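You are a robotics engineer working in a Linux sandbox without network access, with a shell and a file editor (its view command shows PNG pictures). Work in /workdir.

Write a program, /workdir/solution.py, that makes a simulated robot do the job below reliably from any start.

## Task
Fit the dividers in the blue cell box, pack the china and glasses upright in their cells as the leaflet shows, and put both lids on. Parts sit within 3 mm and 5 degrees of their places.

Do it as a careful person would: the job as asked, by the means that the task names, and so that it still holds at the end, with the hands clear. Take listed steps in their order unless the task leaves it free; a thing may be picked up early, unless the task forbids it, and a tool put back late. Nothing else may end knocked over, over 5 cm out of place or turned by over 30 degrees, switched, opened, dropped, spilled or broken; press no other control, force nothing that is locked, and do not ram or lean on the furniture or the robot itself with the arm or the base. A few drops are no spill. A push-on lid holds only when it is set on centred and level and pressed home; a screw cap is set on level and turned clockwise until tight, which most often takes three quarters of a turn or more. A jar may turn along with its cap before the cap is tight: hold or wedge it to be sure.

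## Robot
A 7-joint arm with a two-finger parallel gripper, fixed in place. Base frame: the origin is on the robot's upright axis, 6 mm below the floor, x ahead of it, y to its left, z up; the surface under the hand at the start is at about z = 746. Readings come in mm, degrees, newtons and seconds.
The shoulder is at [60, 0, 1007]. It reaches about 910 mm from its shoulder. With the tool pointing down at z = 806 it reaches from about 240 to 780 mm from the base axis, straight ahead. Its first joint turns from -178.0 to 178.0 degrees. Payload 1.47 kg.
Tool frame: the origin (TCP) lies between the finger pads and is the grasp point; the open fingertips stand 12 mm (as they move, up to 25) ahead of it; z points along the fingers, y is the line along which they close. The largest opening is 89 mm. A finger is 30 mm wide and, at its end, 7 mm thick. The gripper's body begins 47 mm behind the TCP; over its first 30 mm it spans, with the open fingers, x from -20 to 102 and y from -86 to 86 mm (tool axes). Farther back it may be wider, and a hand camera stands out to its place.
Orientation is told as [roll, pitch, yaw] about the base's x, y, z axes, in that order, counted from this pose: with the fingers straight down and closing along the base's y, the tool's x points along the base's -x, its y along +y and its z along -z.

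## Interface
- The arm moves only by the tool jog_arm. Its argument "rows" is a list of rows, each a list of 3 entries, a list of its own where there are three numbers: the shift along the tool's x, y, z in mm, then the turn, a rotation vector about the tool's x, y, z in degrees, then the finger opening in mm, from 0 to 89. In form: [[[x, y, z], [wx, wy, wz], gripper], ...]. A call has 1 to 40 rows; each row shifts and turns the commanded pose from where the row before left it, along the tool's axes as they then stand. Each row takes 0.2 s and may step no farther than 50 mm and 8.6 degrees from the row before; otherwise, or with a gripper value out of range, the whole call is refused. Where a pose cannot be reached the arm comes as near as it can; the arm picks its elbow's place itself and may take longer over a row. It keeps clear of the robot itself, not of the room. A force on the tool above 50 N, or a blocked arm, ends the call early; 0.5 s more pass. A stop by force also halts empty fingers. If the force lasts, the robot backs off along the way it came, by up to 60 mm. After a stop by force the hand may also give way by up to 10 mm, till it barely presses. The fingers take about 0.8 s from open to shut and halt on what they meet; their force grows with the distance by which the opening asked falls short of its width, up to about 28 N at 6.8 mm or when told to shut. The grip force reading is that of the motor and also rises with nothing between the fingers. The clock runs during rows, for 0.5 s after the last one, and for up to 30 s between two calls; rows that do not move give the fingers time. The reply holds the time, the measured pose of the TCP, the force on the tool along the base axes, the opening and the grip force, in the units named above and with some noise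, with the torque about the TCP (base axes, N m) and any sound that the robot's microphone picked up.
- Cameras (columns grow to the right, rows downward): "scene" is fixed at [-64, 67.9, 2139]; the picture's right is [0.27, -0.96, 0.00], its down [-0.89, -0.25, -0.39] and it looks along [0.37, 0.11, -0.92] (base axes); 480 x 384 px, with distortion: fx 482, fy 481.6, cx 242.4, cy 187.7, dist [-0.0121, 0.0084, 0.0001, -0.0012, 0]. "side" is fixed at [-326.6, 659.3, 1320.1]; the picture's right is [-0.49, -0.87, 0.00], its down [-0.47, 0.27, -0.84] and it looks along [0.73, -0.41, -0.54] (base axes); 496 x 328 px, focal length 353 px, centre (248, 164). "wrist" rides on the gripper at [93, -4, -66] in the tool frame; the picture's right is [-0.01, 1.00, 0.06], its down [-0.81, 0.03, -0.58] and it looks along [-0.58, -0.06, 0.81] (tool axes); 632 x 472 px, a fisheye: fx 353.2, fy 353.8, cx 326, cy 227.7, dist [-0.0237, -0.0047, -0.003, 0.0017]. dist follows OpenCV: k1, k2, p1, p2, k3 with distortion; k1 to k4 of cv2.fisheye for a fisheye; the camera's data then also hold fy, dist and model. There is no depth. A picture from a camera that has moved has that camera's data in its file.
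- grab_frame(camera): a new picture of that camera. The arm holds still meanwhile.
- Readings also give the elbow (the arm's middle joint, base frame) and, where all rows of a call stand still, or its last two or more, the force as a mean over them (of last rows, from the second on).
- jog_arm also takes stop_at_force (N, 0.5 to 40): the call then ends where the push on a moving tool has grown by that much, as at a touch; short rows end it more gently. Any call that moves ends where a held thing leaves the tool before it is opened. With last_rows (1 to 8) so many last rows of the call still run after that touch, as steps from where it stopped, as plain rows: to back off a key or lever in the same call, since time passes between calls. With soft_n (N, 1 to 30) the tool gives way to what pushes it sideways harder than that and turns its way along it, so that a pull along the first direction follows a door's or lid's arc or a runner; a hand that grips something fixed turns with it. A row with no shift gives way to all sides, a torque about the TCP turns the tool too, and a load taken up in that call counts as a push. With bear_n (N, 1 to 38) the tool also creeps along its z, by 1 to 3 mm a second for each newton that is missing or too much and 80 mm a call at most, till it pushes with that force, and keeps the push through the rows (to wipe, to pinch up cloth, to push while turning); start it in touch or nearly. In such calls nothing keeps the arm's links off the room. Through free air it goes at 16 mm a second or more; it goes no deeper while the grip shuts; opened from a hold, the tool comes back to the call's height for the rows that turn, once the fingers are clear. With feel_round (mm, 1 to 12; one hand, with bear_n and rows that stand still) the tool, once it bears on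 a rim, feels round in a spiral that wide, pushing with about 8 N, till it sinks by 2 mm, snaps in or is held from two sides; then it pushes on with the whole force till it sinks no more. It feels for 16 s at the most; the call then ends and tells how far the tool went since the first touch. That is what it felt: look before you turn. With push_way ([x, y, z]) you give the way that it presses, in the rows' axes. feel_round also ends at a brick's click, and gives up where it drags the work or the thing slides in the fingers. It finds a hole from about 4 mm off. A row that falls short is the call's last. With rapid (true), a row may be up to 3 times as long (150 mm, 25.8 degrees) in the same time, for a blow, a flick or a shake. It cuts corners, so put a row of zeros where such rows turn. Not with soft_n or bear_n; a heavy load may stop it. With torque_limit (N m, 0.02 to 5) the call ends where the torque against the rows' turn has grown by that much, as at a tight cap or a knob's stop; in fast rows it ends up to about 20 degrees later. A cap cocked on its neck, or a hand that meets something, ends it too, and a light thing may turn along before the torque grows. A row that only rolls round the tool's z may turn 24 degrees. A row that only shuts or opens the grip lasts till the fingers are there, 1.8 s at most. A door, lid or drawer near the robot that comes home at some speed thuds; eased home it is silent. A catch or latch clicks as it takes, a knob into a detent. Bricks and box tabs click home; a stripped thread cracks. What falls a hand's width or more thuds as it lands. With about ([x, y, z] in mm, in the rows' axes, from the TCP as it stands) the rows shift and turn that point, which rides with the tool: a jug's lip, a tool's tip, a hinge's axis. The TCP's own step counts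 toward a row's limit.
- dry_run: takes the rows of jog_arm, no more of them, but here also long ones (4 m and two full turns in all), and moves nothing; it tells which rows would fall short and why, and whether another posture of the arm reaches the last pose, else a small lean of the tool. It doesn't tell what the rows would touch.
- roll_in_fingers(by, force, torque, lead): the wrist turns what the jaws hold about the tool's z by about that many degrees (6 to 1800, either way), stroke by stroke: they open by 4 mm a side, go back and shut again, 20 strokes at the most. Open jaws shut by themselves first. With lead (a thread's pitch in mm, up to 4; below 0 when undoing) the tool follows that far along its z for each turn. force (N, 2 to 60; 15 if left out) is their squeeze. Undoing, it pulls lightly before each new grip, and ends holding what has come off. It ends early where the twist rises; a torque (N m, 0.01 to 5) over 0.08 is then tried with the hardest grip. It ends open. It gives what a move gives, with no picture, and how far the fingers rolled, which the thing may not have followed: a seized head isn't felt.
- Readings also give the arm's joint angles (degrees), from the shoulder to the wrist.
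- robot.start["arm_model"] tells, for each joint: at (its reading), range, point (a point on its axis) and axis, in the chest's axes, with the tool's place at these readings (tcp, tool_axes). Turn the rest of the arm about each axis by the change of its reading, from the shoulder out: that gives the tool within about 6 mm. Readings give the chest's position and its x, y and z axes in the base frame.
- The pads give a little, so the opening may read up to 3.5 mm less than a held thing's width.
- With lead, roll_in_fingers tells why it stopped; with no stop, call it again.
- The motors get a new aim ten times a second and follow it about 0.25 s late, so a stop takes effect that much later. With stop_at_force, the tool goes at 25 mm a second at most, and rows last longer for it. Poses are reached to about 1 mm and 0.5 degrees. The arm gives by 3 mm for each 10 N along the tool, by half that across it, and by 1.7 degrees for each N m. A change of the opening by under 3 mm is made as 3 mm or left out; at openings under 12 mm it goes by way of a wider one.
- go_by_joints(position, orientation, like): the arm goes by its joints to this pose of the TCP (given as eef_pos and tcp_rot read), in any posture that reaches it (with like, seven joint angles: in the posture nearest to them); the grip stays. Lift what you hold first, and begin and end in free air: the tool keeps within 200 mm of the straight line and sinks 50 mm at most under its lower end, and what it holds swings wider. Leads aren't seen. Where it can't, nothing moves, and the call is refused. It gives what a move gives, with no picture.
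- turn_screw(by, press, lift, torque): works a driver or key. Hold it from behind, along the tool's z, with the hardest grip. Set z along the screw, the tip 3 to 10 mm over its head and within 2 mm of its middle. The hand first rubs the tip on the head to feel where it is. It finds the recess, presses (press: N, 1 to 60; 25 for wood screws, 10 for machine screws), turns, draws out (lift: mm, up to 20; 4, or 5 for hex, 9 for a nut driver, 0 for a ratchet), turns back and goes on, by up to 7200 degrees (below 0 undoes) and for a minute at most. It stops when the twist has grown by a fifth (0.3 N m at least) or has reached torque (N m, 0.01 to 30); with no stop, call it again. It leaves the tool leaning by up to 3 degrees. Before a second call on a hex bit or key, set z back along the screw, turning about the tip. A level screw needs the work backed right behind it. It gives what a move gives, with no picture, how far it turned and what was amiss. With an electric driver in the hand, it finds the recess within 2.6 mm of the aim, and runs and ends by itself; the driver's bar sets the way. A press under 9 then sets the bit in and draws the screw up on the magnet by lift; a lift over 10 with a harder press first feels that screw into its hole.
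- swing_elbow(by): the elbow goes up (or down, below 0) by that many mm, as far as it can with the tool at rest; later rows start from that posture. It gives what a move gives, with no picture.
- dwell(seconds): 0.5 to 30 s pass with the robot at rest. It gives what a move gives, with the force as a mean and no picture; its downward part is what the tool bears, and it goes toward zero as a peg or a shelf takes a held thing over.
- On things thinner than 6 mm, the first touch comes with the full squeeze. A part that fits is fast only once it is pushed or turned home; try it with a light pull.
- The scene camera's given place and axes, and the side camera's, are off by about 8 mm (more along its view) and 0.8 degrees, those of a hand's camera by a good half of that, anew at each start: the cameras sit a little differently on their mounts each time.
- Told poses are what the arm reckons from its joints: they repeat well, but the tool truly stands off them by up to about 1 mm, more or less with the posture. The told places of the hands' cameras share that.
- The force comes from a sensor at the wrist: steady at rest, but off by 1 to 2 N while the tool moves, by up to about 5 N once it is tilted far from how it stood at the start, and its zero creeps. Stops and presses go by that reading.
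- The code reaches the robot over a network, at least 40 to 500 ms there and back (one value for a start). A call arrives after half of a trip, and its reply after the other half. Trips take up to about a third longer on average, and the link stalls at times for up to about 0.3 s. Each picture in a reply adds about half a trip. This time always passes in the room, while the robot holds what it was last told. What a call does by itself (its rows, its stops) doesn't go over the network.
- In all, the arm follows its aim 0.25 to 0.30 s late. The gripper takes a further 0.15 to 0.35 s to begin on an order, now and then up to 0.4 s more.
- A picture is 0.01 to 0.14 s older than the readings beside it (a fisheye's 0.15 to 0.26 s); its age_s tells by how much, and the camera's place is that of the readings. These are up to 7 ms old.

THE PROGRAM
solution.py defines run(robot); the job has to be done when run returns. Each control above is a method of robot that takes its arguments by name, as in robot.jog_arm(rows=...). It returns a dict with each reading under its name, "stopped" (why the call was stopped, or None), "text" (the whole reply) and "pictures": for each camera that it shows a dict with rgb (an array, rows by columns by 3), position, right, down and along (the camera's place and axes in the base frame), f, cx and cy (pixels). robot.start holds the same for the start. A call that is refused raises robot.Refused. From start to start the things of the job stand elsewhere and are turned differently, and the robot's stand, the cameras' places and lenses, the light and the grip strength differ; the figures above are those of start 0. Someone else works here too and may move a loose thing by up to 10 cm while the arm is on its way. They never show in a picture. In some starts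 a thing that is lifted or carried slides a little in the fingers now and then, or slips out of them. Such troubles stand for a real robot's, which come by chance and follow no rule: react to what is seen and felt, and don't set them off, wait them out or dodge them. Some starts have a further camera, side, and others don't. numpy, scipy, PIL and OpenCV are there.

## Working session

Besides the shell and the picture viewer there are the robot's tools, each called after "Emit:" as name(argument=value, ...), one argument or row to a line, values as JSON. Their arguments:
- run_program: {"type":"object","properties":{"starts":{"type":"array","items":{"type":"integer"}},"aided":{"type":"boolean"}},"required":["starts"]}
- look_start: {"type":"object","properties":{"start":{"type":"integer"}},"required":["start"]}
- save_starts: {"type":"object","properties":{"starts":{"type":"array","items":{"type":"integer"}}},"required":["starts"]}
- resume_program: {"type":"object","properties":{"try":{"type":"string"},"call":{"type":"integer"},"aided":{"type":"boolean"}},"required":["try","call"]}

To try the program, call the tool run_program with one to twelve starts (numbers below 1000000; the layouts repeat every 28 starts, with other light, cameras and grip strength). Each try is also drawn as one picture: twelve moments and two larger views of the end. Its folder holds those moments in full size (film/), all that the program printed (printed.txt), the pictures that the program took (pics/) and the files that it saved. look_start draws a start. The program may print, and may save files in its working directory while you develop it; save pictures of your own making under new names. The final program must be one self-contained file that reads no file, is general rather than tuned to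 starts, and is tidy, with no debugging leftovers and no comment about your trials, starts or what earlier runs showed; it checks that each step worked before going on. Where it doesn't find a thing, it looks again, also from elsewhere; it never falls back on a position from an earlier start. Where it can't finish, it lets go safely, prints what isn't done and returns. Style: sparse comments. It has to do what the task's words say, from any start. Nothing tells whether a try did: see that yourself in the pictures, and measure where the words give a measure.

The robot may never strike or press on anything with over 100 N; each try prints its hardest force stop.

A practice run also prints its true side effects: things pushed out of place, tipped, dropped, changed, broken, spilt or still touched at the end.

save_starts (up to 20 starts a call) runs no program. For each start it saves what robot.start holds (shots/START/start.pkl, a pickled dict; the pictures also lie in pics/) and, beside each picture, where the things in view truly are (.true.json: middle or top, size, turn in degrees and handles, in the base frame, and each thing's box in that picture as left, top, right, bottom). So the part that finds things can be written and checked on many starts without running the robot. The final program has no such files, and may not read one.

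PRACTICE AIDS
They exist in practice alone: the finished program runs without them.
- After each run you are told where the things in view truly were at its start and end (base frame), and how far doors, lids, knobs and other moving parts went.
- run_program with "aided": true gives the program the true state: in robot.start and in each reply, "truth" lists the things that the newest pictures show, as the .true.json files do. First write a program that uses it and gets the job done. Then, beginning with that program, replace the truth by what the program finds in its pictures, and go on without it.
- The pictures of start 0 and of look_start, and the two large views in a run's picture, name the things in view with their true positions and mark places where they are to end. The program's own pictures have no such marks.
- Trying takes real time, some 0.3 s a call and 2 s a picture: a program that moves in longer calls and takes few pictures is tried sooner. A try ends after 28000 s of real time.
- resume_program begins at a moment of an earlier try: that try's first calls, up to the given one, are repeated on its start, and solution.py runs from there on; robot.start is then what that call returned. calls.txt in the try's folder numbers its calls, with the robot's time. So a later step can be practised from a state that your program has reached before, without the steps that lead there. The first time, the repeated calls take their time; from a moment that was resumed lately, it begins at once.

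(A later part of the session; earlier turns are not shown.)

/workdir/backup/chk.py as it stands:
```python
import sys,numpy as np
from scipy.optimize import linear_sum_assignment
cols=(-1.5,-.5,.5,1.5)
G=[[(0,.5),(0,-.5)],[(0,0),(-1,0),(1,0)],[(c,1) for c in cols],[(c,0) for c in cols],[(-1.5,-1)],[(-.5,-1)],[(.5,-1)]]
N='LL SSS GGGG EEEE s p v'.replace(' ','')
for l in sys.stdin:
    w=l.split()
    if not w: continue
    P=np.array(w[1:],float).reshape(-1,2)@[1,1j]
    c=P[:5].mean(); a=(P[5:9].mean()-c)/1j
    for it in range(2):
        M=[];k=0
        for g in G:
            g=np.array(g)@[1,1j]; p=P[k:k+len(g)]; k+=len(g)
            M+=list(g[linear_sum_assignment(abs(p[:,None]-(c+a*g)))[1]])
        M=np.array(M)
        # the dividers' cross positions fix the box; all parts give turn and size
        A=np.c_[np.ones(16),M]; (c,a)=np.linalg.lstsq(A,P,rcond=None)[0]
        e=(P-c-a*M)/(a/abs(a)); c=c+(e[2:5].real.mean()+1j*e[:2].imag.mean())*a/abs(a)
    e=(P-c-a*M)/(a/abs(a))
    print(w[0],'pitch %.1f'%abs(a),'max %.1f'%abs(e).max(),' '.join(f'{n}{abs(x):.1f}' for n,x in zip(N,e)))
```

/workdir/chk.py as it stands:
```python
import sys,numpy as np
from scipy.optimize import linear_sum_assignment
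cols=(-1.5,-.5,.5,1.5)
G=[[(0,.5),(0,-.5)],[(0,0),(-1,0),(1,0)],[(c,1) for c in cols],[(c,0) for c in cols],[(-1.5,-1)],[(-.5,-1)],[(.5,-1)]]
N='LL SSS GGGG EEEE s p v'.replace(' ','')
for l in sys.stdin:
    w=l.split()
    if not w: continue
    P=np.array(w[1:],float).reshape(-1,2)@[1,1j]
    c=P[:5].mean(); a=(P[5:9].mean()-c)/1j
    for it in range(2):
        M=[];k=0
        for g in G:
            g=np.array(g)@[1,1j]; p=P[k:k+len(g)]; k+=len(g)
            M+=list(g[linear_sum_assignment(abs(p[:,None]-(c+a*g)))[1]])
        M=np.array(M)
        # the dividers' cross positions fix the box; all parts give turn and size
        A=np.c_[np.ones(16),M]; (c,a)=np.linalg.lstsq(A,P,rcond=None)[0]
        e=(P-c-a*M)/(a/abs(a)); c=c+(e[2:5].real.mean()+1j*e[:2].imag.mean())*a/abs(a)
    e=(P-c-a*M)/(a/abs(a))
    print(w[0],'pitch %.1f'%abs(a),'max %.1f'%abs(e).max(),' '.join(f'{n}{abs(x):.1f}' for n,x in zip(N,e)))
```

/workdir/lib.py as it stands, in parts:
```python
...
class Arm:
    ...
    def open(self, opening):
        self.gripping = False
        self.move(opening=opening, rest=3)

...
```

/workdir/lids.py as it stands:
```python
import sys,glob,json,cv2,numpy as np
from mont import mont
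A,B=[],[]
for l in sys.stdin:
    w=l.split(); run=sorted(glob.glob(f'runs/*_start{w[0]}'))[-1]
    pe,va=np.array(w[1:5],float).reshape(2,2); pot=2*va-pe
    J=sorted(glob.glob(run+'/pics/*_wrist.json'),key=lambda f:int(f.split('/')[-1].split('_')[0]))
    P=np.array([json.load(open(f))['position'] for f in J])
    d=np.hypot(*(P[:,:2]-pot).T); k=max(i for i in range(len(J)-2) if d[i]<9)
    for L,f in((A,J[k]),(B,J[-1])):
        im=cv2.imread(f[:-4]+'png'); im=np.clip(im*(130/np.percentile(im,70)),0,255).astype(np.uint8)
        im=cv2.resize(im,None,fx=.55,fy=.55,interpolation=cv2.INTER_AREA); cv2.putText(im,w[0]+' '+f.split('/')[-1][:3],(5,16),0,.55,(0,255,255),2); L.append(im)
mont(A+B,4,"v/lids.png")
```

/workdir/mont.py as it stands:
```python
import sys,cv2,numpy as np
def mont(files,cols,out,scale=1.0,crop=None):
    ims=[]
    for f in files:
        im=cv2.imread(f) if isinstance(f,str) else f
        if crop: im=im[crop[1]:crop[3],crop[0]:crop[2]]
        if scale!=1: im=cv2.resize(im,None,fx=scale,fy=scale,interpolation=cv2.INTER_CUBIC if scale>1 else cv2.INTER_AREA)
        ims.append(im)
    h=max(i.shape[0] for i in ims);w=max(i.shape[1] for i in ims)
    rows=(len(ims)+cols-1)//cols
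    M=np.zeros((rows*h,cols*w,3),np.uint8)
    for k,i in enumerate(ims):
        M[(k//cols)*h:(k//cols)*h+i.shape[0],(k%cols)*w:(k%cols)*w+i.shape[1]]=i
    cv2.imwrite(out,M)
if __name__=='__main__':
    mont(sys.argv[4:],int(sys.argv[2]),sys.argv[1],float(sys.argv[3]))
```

View /workdir/v/lids.png

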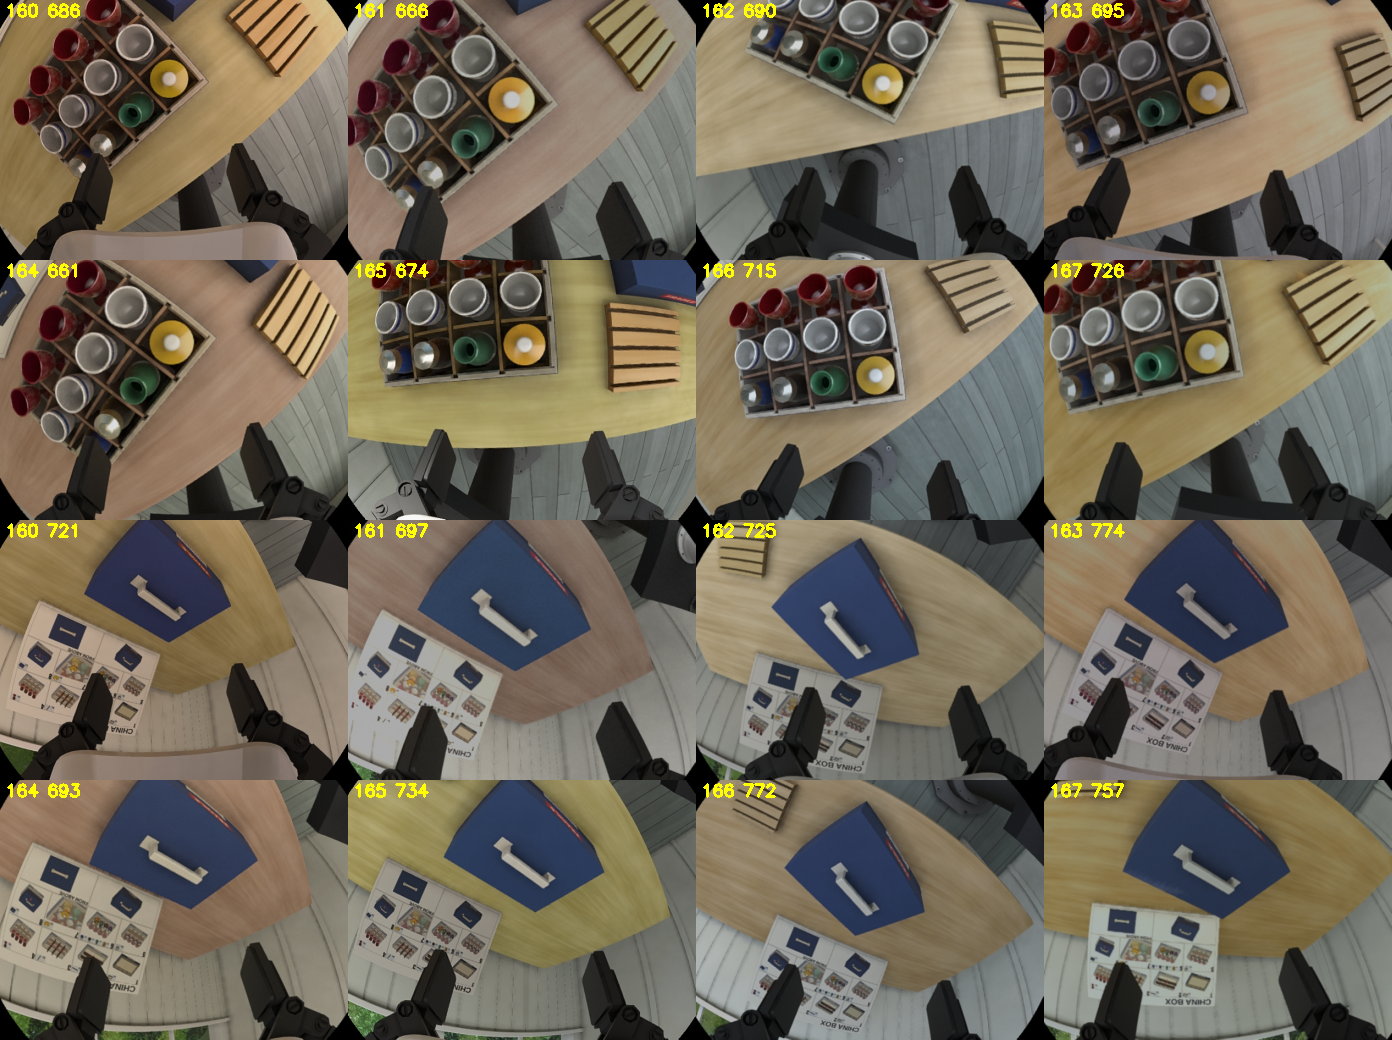

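```bash
cd /workdir && cat > slips.py <<'EOF'
import glob,cv2,sys,numpy as np
from mont import mont
ims=[]
for run in sys.argv[1:]:
    C=[l.split() for l in open(run+'/calls.txt')]
    G=[int(c[0]) for c in C if c[-1]=='grab_frame']
    P=sorted(glob.glob(run+'/pics/*_wrist.png'),key=lambda f:int(f.split('/')[-1].split('_')[0]))[-len(G):]
    for d in [int(c[0]) for c in C if c[-1]=='dwell']:
        k=int(np.searchsorted(G,d))
        for j in(k-1,k,k+2,min(k+11,len(G)-1)):
            im=cv2.resize(cv2.imread(P[j]),None,fx=.55,fy=.55,interpolation=cv2.INTER_AREA); cv2.putText(im,f'{run[-3:]} call {G[j]}',(5,16),0,.55,(0,255,255),2); ims.append(im)
mont(ims,4,'v/slips.png')
EOF
python3 slips.py runs/042_start163 runs/042_start167 && cp v/slips.png v/slips42.png && echo ok
```

```text
ok
```

Emit:
run_program(
  starts=[168,169,170,171,172,173,174,175],
)

```text
start 168: the program ran to its end; ended at 1153 s after 671 calls; force stops 0; side effects: none; picture: runs/043_start168/film.png
truly, at the start (base frame, mm): long divider middle [715.0, 5.0, 767.0], turned 147.0 degrees; long divider middle [676.0, -48.0, 773.0], turned 150.0 degrees; short divider middle [688.0, -26.0, 773.0], turned 150.0 degrees; short divider middle [664.0, -69.0, 773.0], turned 150.0 degrees; short divider middle [651.0, -91.0, 773.0], turned 150.0 degrees; cordial glass middle [65.0, 391.0, 783.0], turned 171.0 degrees; cordial glass middle [412.0, 535.0, 783.0], turned 15.0 degrees; cordial glass middle [465.0, 450.0, 783.0], turned -88.0 degrees; cordial glass middle [119.0, 371.0, 783.0], turned 140.0 degrees; egg cup middle [275.0, 514.0, 776.0], turned 153.0 degrees; egg cup middle [369.0, 157.0, 776.0], turned 105.0 degrees; egg cup middle [222.0, 436.0, 776.0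], turned -40.0 degrees; egg cup middle [306.0, 651.0, 776.0], turned 26.0 degrees; salt shaker middle [66.0, 524.0, 781.0], turned -124.0 degrees; pepper shaker middle [357.0, 371.0, 781.0], turned -38.0 degrees; posy vase middle [256.0, 254.0, 784.0], turned -122.0 degrees
truly, at the end (base frame, mm): long divider middle [497.0, 280.0, 772.0], turned 157.0 degrees; long divider middle [475.0, 230.0, 772.0], turned 157.0 degrees; short divider middle [486.0, 254.0, 772.0], turned -113.0 degrees; short divider middle [535.0, 234.0, 772.0], turned -113.0 degrees; short divider middle [437.0, 276.0, 772.0], turned -113.0 degrees; cordial glass middle [533.0, 293.0, 788.0], turned 60.0 degrees; cordial glass middle [433.0, 337.0, 788.0], turned -6.0 degrees; cordial glass middle [483.0, 316.0, 788.0], turned -124.0 degrees; cordial glass middle [583.0, 273.0, 788.0], turned 72.0 degrees; egg cup middle [511.0, 244.0, 781.0], turned 102.0 degrees; egg cup middle [412.0, 287.0, 781.0], turned 144.0 degrees; egg cup middle [561.0, 224.0, 781.0], turned -92.0 degrees; egg cup middle [462.0, 266.0, 781.0], turned -25.0 degrees; salt shaker middle [390.0, 238.0, 786.0], turned -175.0 degrees; pepper shaker middle [440.0, 216.0, 786.0], turned -59.0 degrees; posy vase middle [490.0, 194.0, 788.0], turned -142.0 degrees

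start 169: the program ran to its end; ended at 1312 s after 782 calls; force stops 0; side effects: none; picture: runs/043_start169/film.png
truly, at the start (base frame, mm): long divider middle [624.0, 155.0, 760.0], turned 154.0 degrees; long divider middle [602.0, 109.0, 760.0], turned 154.0 degrees; short divider middle [613.0, 132.0, 760.0], turned 154.0 degrees; short divider middle [591.0, 86.0, 760.0], turned 154.0 degrees; short divider middle [580.0, 64.0, 760.0], turned 154.0 degrees; cordial glass middle [-40.0, 478.0, 770.0], turned -102.0 degrees; cordial glass middle [194.0, 573.0, 770.0], turned -117.0 degrees; cordial glass middle [553.0, 415.0, 770.0], turned -40.0 degrees; cordial glass middle [216.0, 308.0, 770.0], turned 33.0 degrees; egg cup middle [332.0, 587.0, 763.0], turned 31.0 degrees; egg cup middle [-18.0, 660.0, 763.0], turned -15.0 degrees; egg cup middle [431.0, 480.0, 763.0], turned 58.0 degrees; egg cup middle [262.0, 434.0, 763.0], turned 166.0 degrees; salt shaker middle [85.0, 462.0, 768.0], turned -123.0 degrees; pepper shaker middle [145.0, 675.0, 768.0], turned 169.0 degrees; posy vase middle [124.0, 366.0, 770.0], turned 13.0 degrees
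truly, at the end (base frame, mm): long divider middle [446.0, 359.0, 759.0], turned 149.0 degrees; long divider middle [418.0, 312.0, 759.0], turned -31.0 degrees; short divider middle [431.0, 336.0, 759.0], turned -121.0 degrees; short divider middle [478.0, 308.0, 759.0], turned -121.0 degrees; short divider middle [385.0, 363.0, 759.0], turned -121.0 degrees; cordial glass middle [437.0, 395.0, 775.0], turned 163.0 degrees; cordial glass middle [482.0, 368.0, 775.0], turned 155.0 degrees; cordial glass middle [531.0, 342.0, 775.0], turned -75.0 degrees; cordial glass middle [390.0, 423.0, 775.0], turned 28.0 degrees; egg cup middle [363.0, 378.0, 768.0], turned 26.0 degrees; egg cup middle [457.0, 321.0, 768.0], turned -7.0 degrees; egg cup middle [502.0, 292.0, 768.0], turned -67.0 degrees; egg cup middle [410.0, 348.0, 768.0], turned 26.0 degrees; salt shaker middle [335.0, 331.0, 773.0], turned -159.0 degrees; pepper shaker middle [382.0, 303.0, 773.0], turned 118.0 degrees; posy vase middle [427.0, 275.0, 775.0], turned -38.0 degrees

start 170: the program ran to its end; ended at 1151 s after 675 calls; force stops 0; side effects: none; picture: runs/043_start170/film.png
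truly, at the start (base frame, mm): long divider middle [745.0, 113.0, 763.0], turned 152.0 degrees; long divider middle [720.0, 67.0, 763.0], turned 152.0 degrees; short divider middle [733.0, 90.0, 763.0], turned 152.0 degrees; short divider middle [708.0, 44.0, 763.0], turned 152.0 degrees; short divider middle [696.0, 21.0, 763.0], turned 152.0 degrees; cordial glass middle [473.0, 161.0, 774.0], turned -109.0 degrees; cordial glass middle [85.0, 569.0, 774.0], turned 81.0 degrees; cordial glass middle [322.0, 602.0, 774.0], turned -19.0 degrees; cordial glass middle [344.0, 494.0, 774.0], turned 92.0 degrees; egg cup middle [592.0, 494.0, 767.0], turned -50.0 degrees; egg cup middle [149.0, 379.0, 767.0], turned 41.0 degrees; egg cup middle [359.0, 405.0, 767.0], turned 11.0 degrees; egg cup middle [133.0, 631.0, 767.0], turned -19.0 degrees; salt shaker middle [314.0, 284.0, 772.0], turned -19.0 degrees; pepper shaker middle [394.0, 573.0, 772.0], turned -168.0 degrees; posy vase middle [177.0, 571.0, 775.0], turned -171.0 degrees
truly, at the end (base frame, mm): long divider middle [544.0, 366.0, 762.0], turned 149.0 degrees; long divider middle [515.0, 318.0, 762.0], turned 149.0 degrees; short divider middle [530.0, 342.0, 762.0], turned -121.0 degrees; short divider middle [481.0, 371.0, 762.0], turned -121.0 degrees; short divider middle [578.0, 314.0, 762.0], turned -121.0 degrees; cordial glass middle [584.0, 376.0, 779.0], turned -128.0 degrees; cordial glass middle [486.0, 434.0, 779.0], turned 32.0 degrees; cordial glass middle [631.0, 346.0, 779.0], turned -82.0 degrees; cordial glass middle [534.0, 405.0, 779.0], turned 28.0 degrees; egg cup middle [602.0, 299.0, 772.0], turned -84.0 degrees; egg cup middle [554.0, 328.0, 772.0], turned -18.0 degrees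; egg cup middle [458.0, 385.0, 772.0], turned 23.0 degrees; egg cup middle [505.0, 356.0, 772.0], turned -173.0 degrees; salt shaker middle [428.0, 337.0, 777.0], turned -20.0 degrees; pepper shaker middle [477.0, 308.0, 777.0], turned 157.0 degrees; posy vase middle [525.0, 279.0, 780.0], turned 141.0 degrees

start 171: the program ran to its end; ended at 1211 s after 676 calls; force stops 0; side effects: none; picture: runs/043_start171/film.png
truly, at the start (base frame, mm): long divider middle [690.0, -51.0, 762.0], turned 135.0 degrees; long divider middle [654.0, -86.0, 762.0], turned -45.0 degrees; short divider middle [672.0, -68.0, 762.0], turned 135.0 degrees; short divider middle [636.0, -103.0, 762.0], turned 135.0 degrees; short divider middle [619.0, -121.0, 762.0], turned 135.0 degrees; cordial glass middle [318.0, 355.0, 772.0], turned 123.0 degrees; cordial glass middle [83.0, 440.0, 772.0], turned -79.0 degrees; cordial glass middle [474.0, 50.0, 772.0], turned -173.0 degrees; cordial glass middle [211.0, 410.0, 772.0], turned -93.0 degrees; egg cup middle [423.0, 356.0, 766.0], turned 140.0 degrees; egg cup middle [653.0, 344.0, 766.0], turned 159.0 degrees; egg cup middle [345.0, 564.0, 766.0], turned 133.0 degrees; egg cup middle [450.0, 415.0, 766.0], turned -152.0 degrees; salt shaker middle [354.0, 266.0, 770.0], turned -39.0 degrees; pepper shaker middle [360.0, 484.0, 770.0], turned -174.0 degrees; posy vase middle [228.0, 271.0, 773.0], turned 5.0 degrees
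truly, at the end (base frame, mm): long divider middle [584.0, 250.0, 761.0], turned 166.0 degrees; long divider middle [571.0, 197.0, 761.0], turned 166.0 degrees; short divider middle [577.0, 223.0, 761.0], turned -104.0 degrees; short divider middle [525.0, 236.0, 761.0], turned -104.0 degrees; short divider middle [629.0, 211.0, 761.0], turned -104.0 degrees; cordial glass middle [617.0, 270.0, 777.0], turned 88.0 degrees; cordial glass middle [565.0, 282.0, 777.0], turned -145.0 degrees; cordial glass middle [512.0, 296.0, 777.0], turned -149.0 degrees; cordial glass middle [670.0, 257.0, 777.0], turned -143.0 degrees; egg cup middle [605.0, 217.0, 770.0], turned -136.0 degrees; egg cup middle [551.0, 230.0, 770.0], turned 153.0 degrees; egg cup middle [657.0, 204.0, 770.0], turned 97.0 degrees; egg cup middle [500.0, 242.0, 770.0], turned -128.0 degrees; salt shaker middle [487.0, 191.0, 775.0], turned -30.0 degrees; pepper shaker middle [539.0, 177.0, 775.0], turned 180.0 degrees; posy vase middle [591.0, 164.0, 778.0], turned -1.0 degrees

start 172: the program ran to its end; ended at 1315 s after 704 calls; force stops 0; side effects: none; picture: runs/043_start172/film.png
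truly, at the start (base frame, mm): long divider middle [681.0, 106.0, 759.0], turned 149.0 degrees; long divider middle [655.0, 64.0, 759.0], turned 149.0 degrees; short divider middle [668.0, 85.0, 759.0], turned 149.0 degrees; short divider middle [642.0, 43.0, 759.0], turned 149.0 degrees; short divider middle [632.0, -1.0, 753.0], turned 155.0 degrees; cordial glass middle [154.0, 559.0, 769.0], turned -172.0 degrees; cordial glass middle [30.0, 422.0, 769.0], turned -115.0 degrees; cordial glass middle [350.0, 220.0, 769.0], turned 95.0 degrees; cordial glass middle [255.0, 250.0, 769.0], turned -9.0 degrees; egg cup middle [-29.0, 537.0, 762.0], turned 38.0 degrees; egg cup middle [304.0, 551.0, 762.0], turned -129.0 degrees; egg cup middle [230.0, 503.0, 762.0], turned 121.0 degrees; egg cup middle [176.0, 441.0, 762.0], turned -44.0 degrees; salt shaker middle [271.0, 670.0, 767.0], turned 89.0 degrees; pepper shaker middle [81.0, 470.0, 767.0], turned -34.0 degrees; posy vase middle [275.0, 460.0, 769.0], turned -146.0 degrees
truly, at the end (base frame, mm): long divider middle [480.0, 329.0, 758.0], turned 135.0 degrees; long divider middle [442.0, 291.0, 758.0], turned 135.0 degrees; short divider middle [460.0, 310.0, 758.0], turned -135.0 degrees; short divider middle [498.0, 272.0, 758.0], turned -135.0 degrees; short divider middle [422.0, 347.0, 758.0], turned -135.0 degrees; cordial glass middle [518.0, 328.0, 774.0], turned 93.0 degrees; cordial glass middle [442.0, 405.0, 774.0], turned -165.0 degrees; cordial glass middle [555.0, 291.0, 774.0], turned 45.0 degrees; cordial glass middle [480.0, 367.0, 774.0], turned -77.0 degrees; egg cup middle [441.0, 328.0, 767.0], turned -150.0 degrees; egg cup middle [480.0, 291.0, 767.0], turned -98.0 degrees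; egg cup middle [519.0, 252.0, 767.0], turned -35.0 degrees; egg cup middle [405.0, 367.0, 767.0], turned -80.0 degrees; salt shaker middle [368.0, 329.0, 771.0], turned 67.0 degrees; pepper shaker middle [405.0, 290.0, 771.0], turned -100.0 degrees; posy vase middle [443.0, 254.0, 774.0], turned 179.0 degrees

start 173: the program ran to its end; ended at 1305 s after 720 calls; force stops 0; side effects: none; picture: runs/043_start173/film.png
truly, at the start (base frame, mm): long divider middle [552.0, 151.0, 759.0], turned 138.0 degrees; long divider middle [518.0, 114.0, 759.0], turned 138.0 degrees; short divider middle [535.0, 132.0, 759.0], turned 138.0 degrees; short divider middle [502.0, 95.0, 759.0], turned 138.0 degrees; short divider middle [459.0, 69.0, 753.0], turned 126.0 degrees; cordial glass middle [181.0, 448.0, 769.0], turned -58.0 degrees; cordial glass middle [113.0, 511.0, 769.0], turned 163.0 degrees; cordial glass middle [70.0, 634.0, 769.0], turned 20.0 degrees; cordial glass middle [160.0, 383.0, 769.0], turned 157.0 degrees; egg cup middle [269.0, 552.0, 763.0], turned 8.0 degrees; egg cup middle [32.0, 760.0, 763.0], turned 93.0 degrees; egg cup middle [301.0, 267.0, 763.0], turned -116.0 degrees; egg cup middle [303.0, 602.0, 763.0], turned -53.0 degrees; salt shaker middle [-83.0, 617.0, 767.0], turned -17.0 degrees; pepper shaker middle [-21.0, 533.0, 767.0], turned 38.0 degrees; posy vase middle [218.0, 710.0, 770.0], turned -104.0 degrees
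truly, at the end (base frame, mm): long divider middle [406.0, 415.0, 758.0], turned -50.0 degrees; long divider middle [364.0, 380.0, 758.0], turned -50.0 degrees; short divider middle [385.0, 398.0, 758.0], turned -140.0 degrees; short divider middle [419.0, 356.0, 758.0], turned -140.0 degrees; short divider middle [350.0, 439.0, 758.0], turned -140.0 degrees; cordial glass middle [444.0, 412.0, 774.0], turned -39.0 degrees; cordial glass middle [480.0, 370.0, 774.0], turned 62.0 degrees; cordial glass middle [375.0, 495.0, 774.0], turned -5.0 degrees; cordial glass middle [409.0, 454.0, 774.0], turned 177.0 degrees; egg cup middle [334.0, 461.0, 767.0], turned -23.0 degrees; egg cup middle [437.0, 336.0, 767.0], turned 173.0 degrees; egg cup middle [403.0, 377.0, 767.0], turned -170.0 degrees; egg cup middle [369.0, 418.0, 767.0], turned 147.0 degrees; salt shaker middle [291.0, 426.0, 772.0], turned -57.0 degrees; pepper shaker middle [327.0, 384.0, 772.0], turned 92.0 degrees; posy vase middle [361.0, 342.0, 775.0], turned -129.0 degrees

start 174: the program ran to its end; ended at 1251 s after 689 calls; force stops 0; side effects: none; picture: runs/043_start174/film.png
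truly, at the start (base frame, mm): long divider middle [713.0, -117.0, 770.0], turned 121.0 degrees; long divider middle [669.0, -143.0, 770.0], turned 121.0 degrees; short divider middle [691.0, -130.0, 770.0], turned 121.0 degrees; short divider middle [646.0, -157.0, 770.0], turned 121.0 degrees; short divider middle [624.0, -170.0, 770.0], turned 121.0 degrees; cordial glass middle [378.0, 274.0, 781.0], turned 28.0 degrees; cordial glass middle [389.0, 582.0, 781.0], turned -107.0 degrees; cordial glass middle [442.0, 537.0, 781.0], turned 35.0 degrees; cordial glass middle [760.0, 302.0, 781.0], turned -155.0 degrees; egg cup middle [216.0, 569.0, 774.0], turned -168.0 degrees; egg cup middle [519.0, 450.0, 774.0], turned -118.0 degrees; egg cup middle [396.0, 440.0, 774.0], turned 141.0 degrees; egg cup middle [315.0, 485.0, 774.0], turned 88.0 degrees; salt shaker middle [416.0, 325.0, 779.0], turned -117.0 degrees; pepper shaker middle [655.0, 401.0, 779.0], turned -68.0 degrees; posy vase middle [521.0, 347.0, 781.0], turned -72.0 degrees
truly, at the end (base frame, mm): long divider middle [652.0, 208.0, 769.0], turned -66.0 degrees; long divider middle [601.0, 185.0, 769.0], turned -66.0 degrees; short divider middle [626.0, 197.0, 769.0], turned -156.0 degrees; short divider middle [603.0, 248.0, 769.0], turned -156.0 degrees; short divider middle [649.0, 145.0, 769.0], turned -156.0 degrees; cordial glass middle [644.0, 296.0, 786.0], turned 12.0 degrees; cordial glass middle [690.0, 194.0, 786.0], turned 163.0 degrees; cordial glass middle [667.0, 245.0, 786.0], turned -57.0 degrees; cordial glass middle [712.0, 142.0, 786.0], turned 143.0 degrees; egg cup middle [661.0, 119.0, 779.0], turned 11.0 degrees; egg cup middle [615.0, 222.0, 779.0], turned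 93.0 degrees; egg cup middle [593.0, 274.0, 779.0], turned 110.0 degrees; egg cup middle [638.0, 171.0, 779.0], turned 101.0 degrees; salt shaker middle [541.0, 250.0, 784.0], turned -133.0 degrees; pepper shaker middle [563.0, 199.0, 784.0], turned -99.0 degrees; posy vase middle [586.0, 149.0, 786.0], turned -89.0 degrees

start 175: the program ran to its end; ended at 1161 s after 671 calls; force stops 0; side effects: none; picture: runs/043_start175/film.png
truly, at the start (base frame, mm): long divider middle [652.0, -91.0, 775.0], turned 130.0 degrees; long divider middle [612.0, -124.0, 775.0], turned 130.0 degrees; short divider middle [632.0, -107.0, 775.0], turned 130.0 degrees; short divider middle [592.0, -140.0, 775.0], turned 130.0 degrees; short divider middle [573.0, -157.0, 775.0], turned 130.0 degrees; cordial glass middle [313.0, 436.0, 786.0], turned -144.0 degrees; cordial glass middle [236.0, 281.0, 786.0], turned -50.0 degrees; cordial glass middle [478.0, 523.0, 786.0], turned 65.0 degrees; cordial glass middle [636.0, 301.0, 786.0], turned -141.0 degrees; egg cup middle [271.0, 329.0, 779.0], turned 29.0 degrees; egg cup middle [210.0, 541.0, 779.0], turned -106.0 degrees; egg cup middle [435.0, 323.0, 779.0], turned -39.0 degrees; egg cup middle [492.0, 402.0, 779.0], turned -66.0 degrees; salt shaker middle [418.0, 622.0, 784.0], turned 67.0 degrees; pepper shaker middle [184.0, 418.0, 784.0], turned -127.0 degrees; posy vase middle [306.0, 636.0, 786.0], turned 123.0 degrees
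truly, at the end (base frame, mm): long divider middle [553.0, 192.0, 774.0], turned 178.0 degrees; long divider middle [551.0, 136.0, 774.0], turned -2.0 degrees; short divider middle [552.0, 163.0, 774.0], turned -91.0 degrees; short divider middle [496.0, 166.0, 774.0], turned -91.0 degrees; short divider middle [608.0, 162.0, 774.0], turned -92.0 degrees; cordial glass middle [526.0, 220.0, 791.0], turned -174.0 degrees; cordial glass middle [471.0, 222.0, 791.0], turned -82.0 degrees; cordial glass middle [582.0, 218.0, 791.0], turned 34.0 degrees; cordial glass middle [637.0, 217.0, 791.0], turned -142.0 degrees; egg cup middle [580.0, 163.0, 784.0], turned 14.0 degrees; egg cup middle [637.0, 161.0, 784.0], turned 133.0 degrees; egg cup middle [468.0, 166.0, 784.0], turned 5.0 degrees; egg cup middle [526.0, 165.0, 784.0], turned -70.0 degrees; salt shaker middle [467.0, 110.0, 789.0], turned 66.0 degrees; pepper shaker middle [523.0, 108.0, 789.0], turned -143.0 degrees; posy vase middle [579.0, 107.0, 791.0], turned 108.0 degrees
```

```bash
cd /workdir && cat > /tmp/e43.txt <<'EOF'
168 497 280 475 230 486 254 535 234 437 276 533 293 433 337 483 316 583 273 511 244 412 287 561 224 462 266 390 238 440 216 490 194
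169 446 359 418 312 431 336 478 308 385 363 437 395 482 368 531 342 390 423 363 378 457 321 502 292 410 348 335 331 382 303 427 275
170 544 366 515 318 530 342 481 371 578 314 584 376 486 434 631 346 534 405 602 299 554 328 458 385 505 356 428 337 477 308 525 279
171 584 250 571 197 577 223 525 236 629 211 617 270 565 282 512 296 670 257 605 217 551 230 657 204 500 242 487 191 539 177 591 164
172 480 329 442 291 460 310 498 272 422 347 518 328 442 405 555 291 480 367 441 328 480 291 519 252 405 367 368 329 405 290 443 254
173 406 415 364 380 385 398 419 356 350 439 444 412 480 370 375 495 409 454 334 461 437 336 403 377 369 418 291 426 327 384 361 342
174 652 208 601 185 626 197 603 248 649 145 644 296 690 194 667 245 712 142 661 119 615 222 593 274 638 171 541 250 563 199 586 149
175 553 192 551 136 552 163 496 166 608 162 526 220 471 222 582 218 637 217 580 163 637 161 468 166 526 165 467 110 523 108 579 107
EOF
python3 chk.py < /tmp/e43.txt | cut -c1-22; awk '{print $1,$(NF-3),$(NF-2),$(NF-1),$NF}' /tmp/e43.txt | python3 lids.py; for r in runs/043_*; do echo "$r: $(cat $r/printed.txt) $(grep dwell $r/calls.txt | tr '\n' ';')"; done; python3 slips.py runs/042_* runs/043_*; cmp solution.py final_041.py && echo unchanged
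```

```text
168 pitch 54.2 max 1.3
169 pitch 54.2 max 2.5
170 pitch 56.3 max 1.4
171 pitch 54.0 max 1.9
172 pitch 53.4 max 2.4
173 pitch 54.2 max 1.7
174 pitch 56.3 max 1.3
175 pitch 55.8 max 1.9
runs/043_start168:  
runs/043_start169:  
runs/043_start170:  
runs/043_start171:  
runs/043_start172:  
runs/043_start173:  482 895.0 s dwell;
runs/043_start174:  
runs/043_start175:  
unchanged
```

View /workdir/v/lids.png

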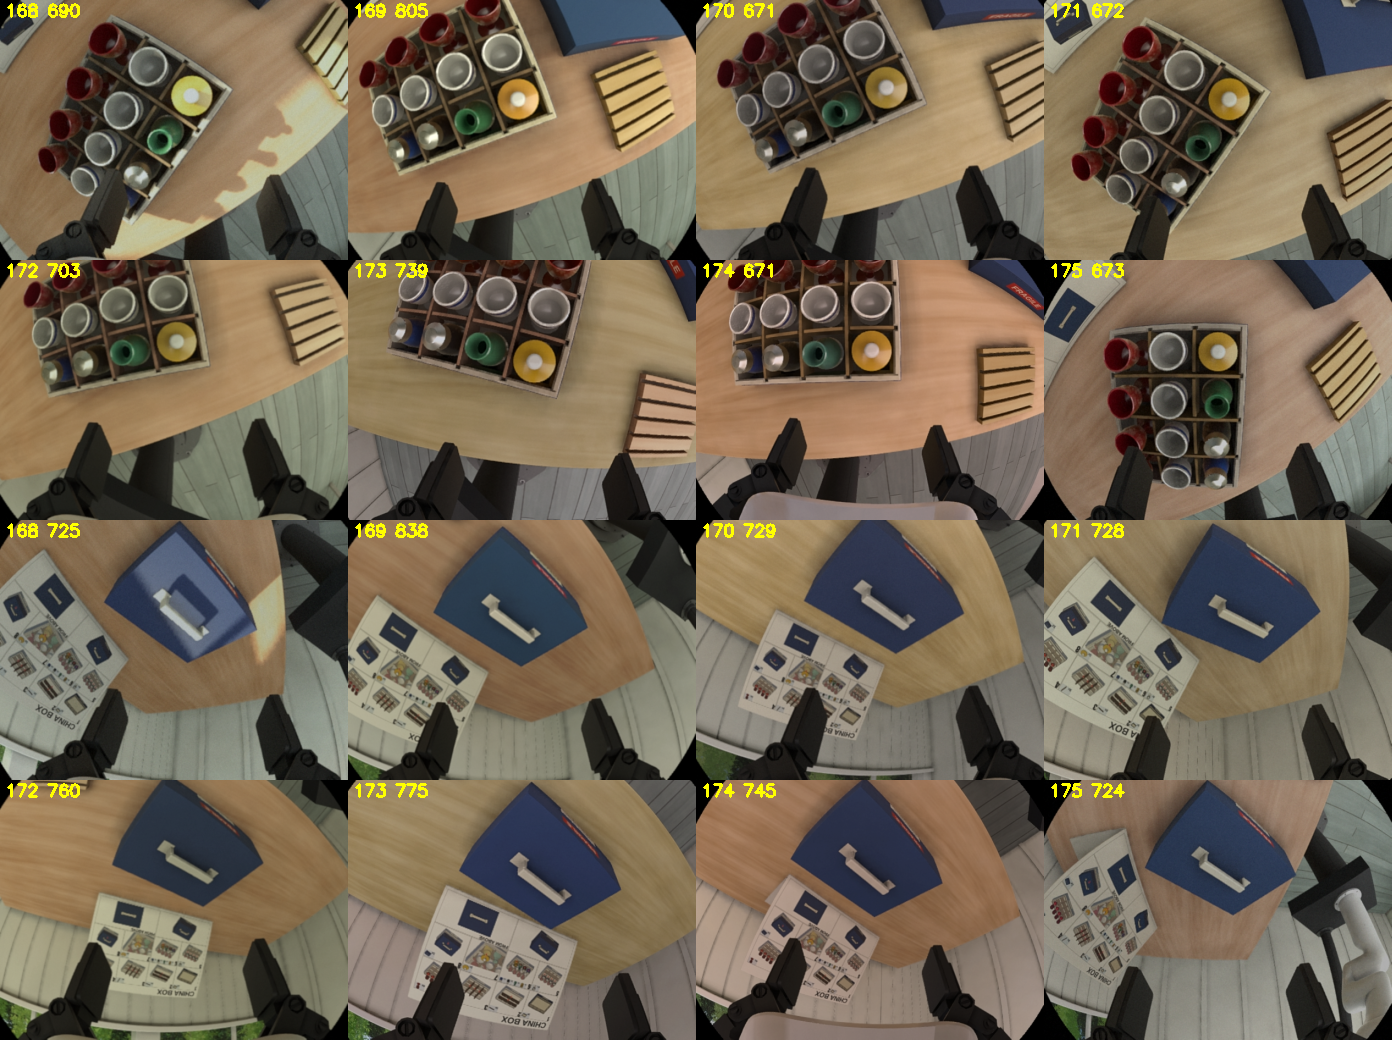

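View /workdir/v/slips.png

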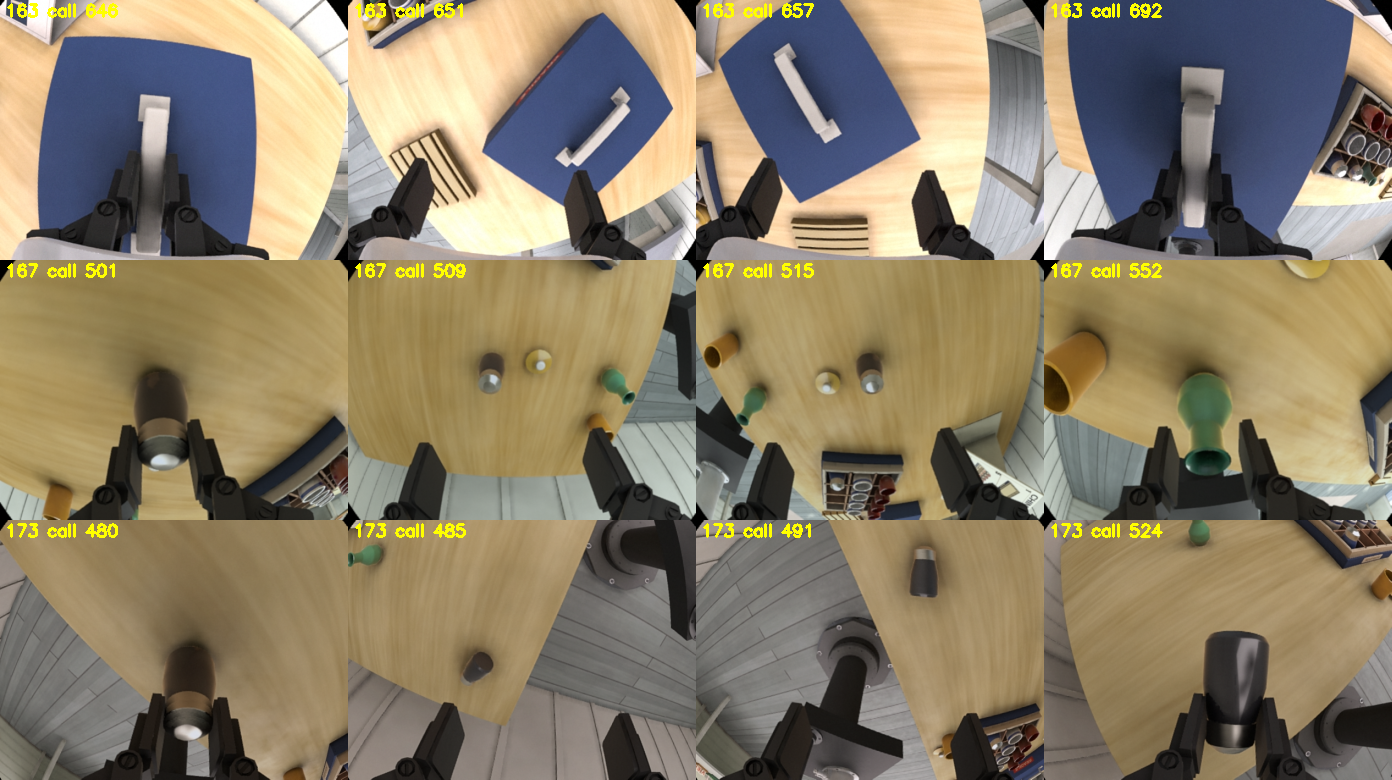

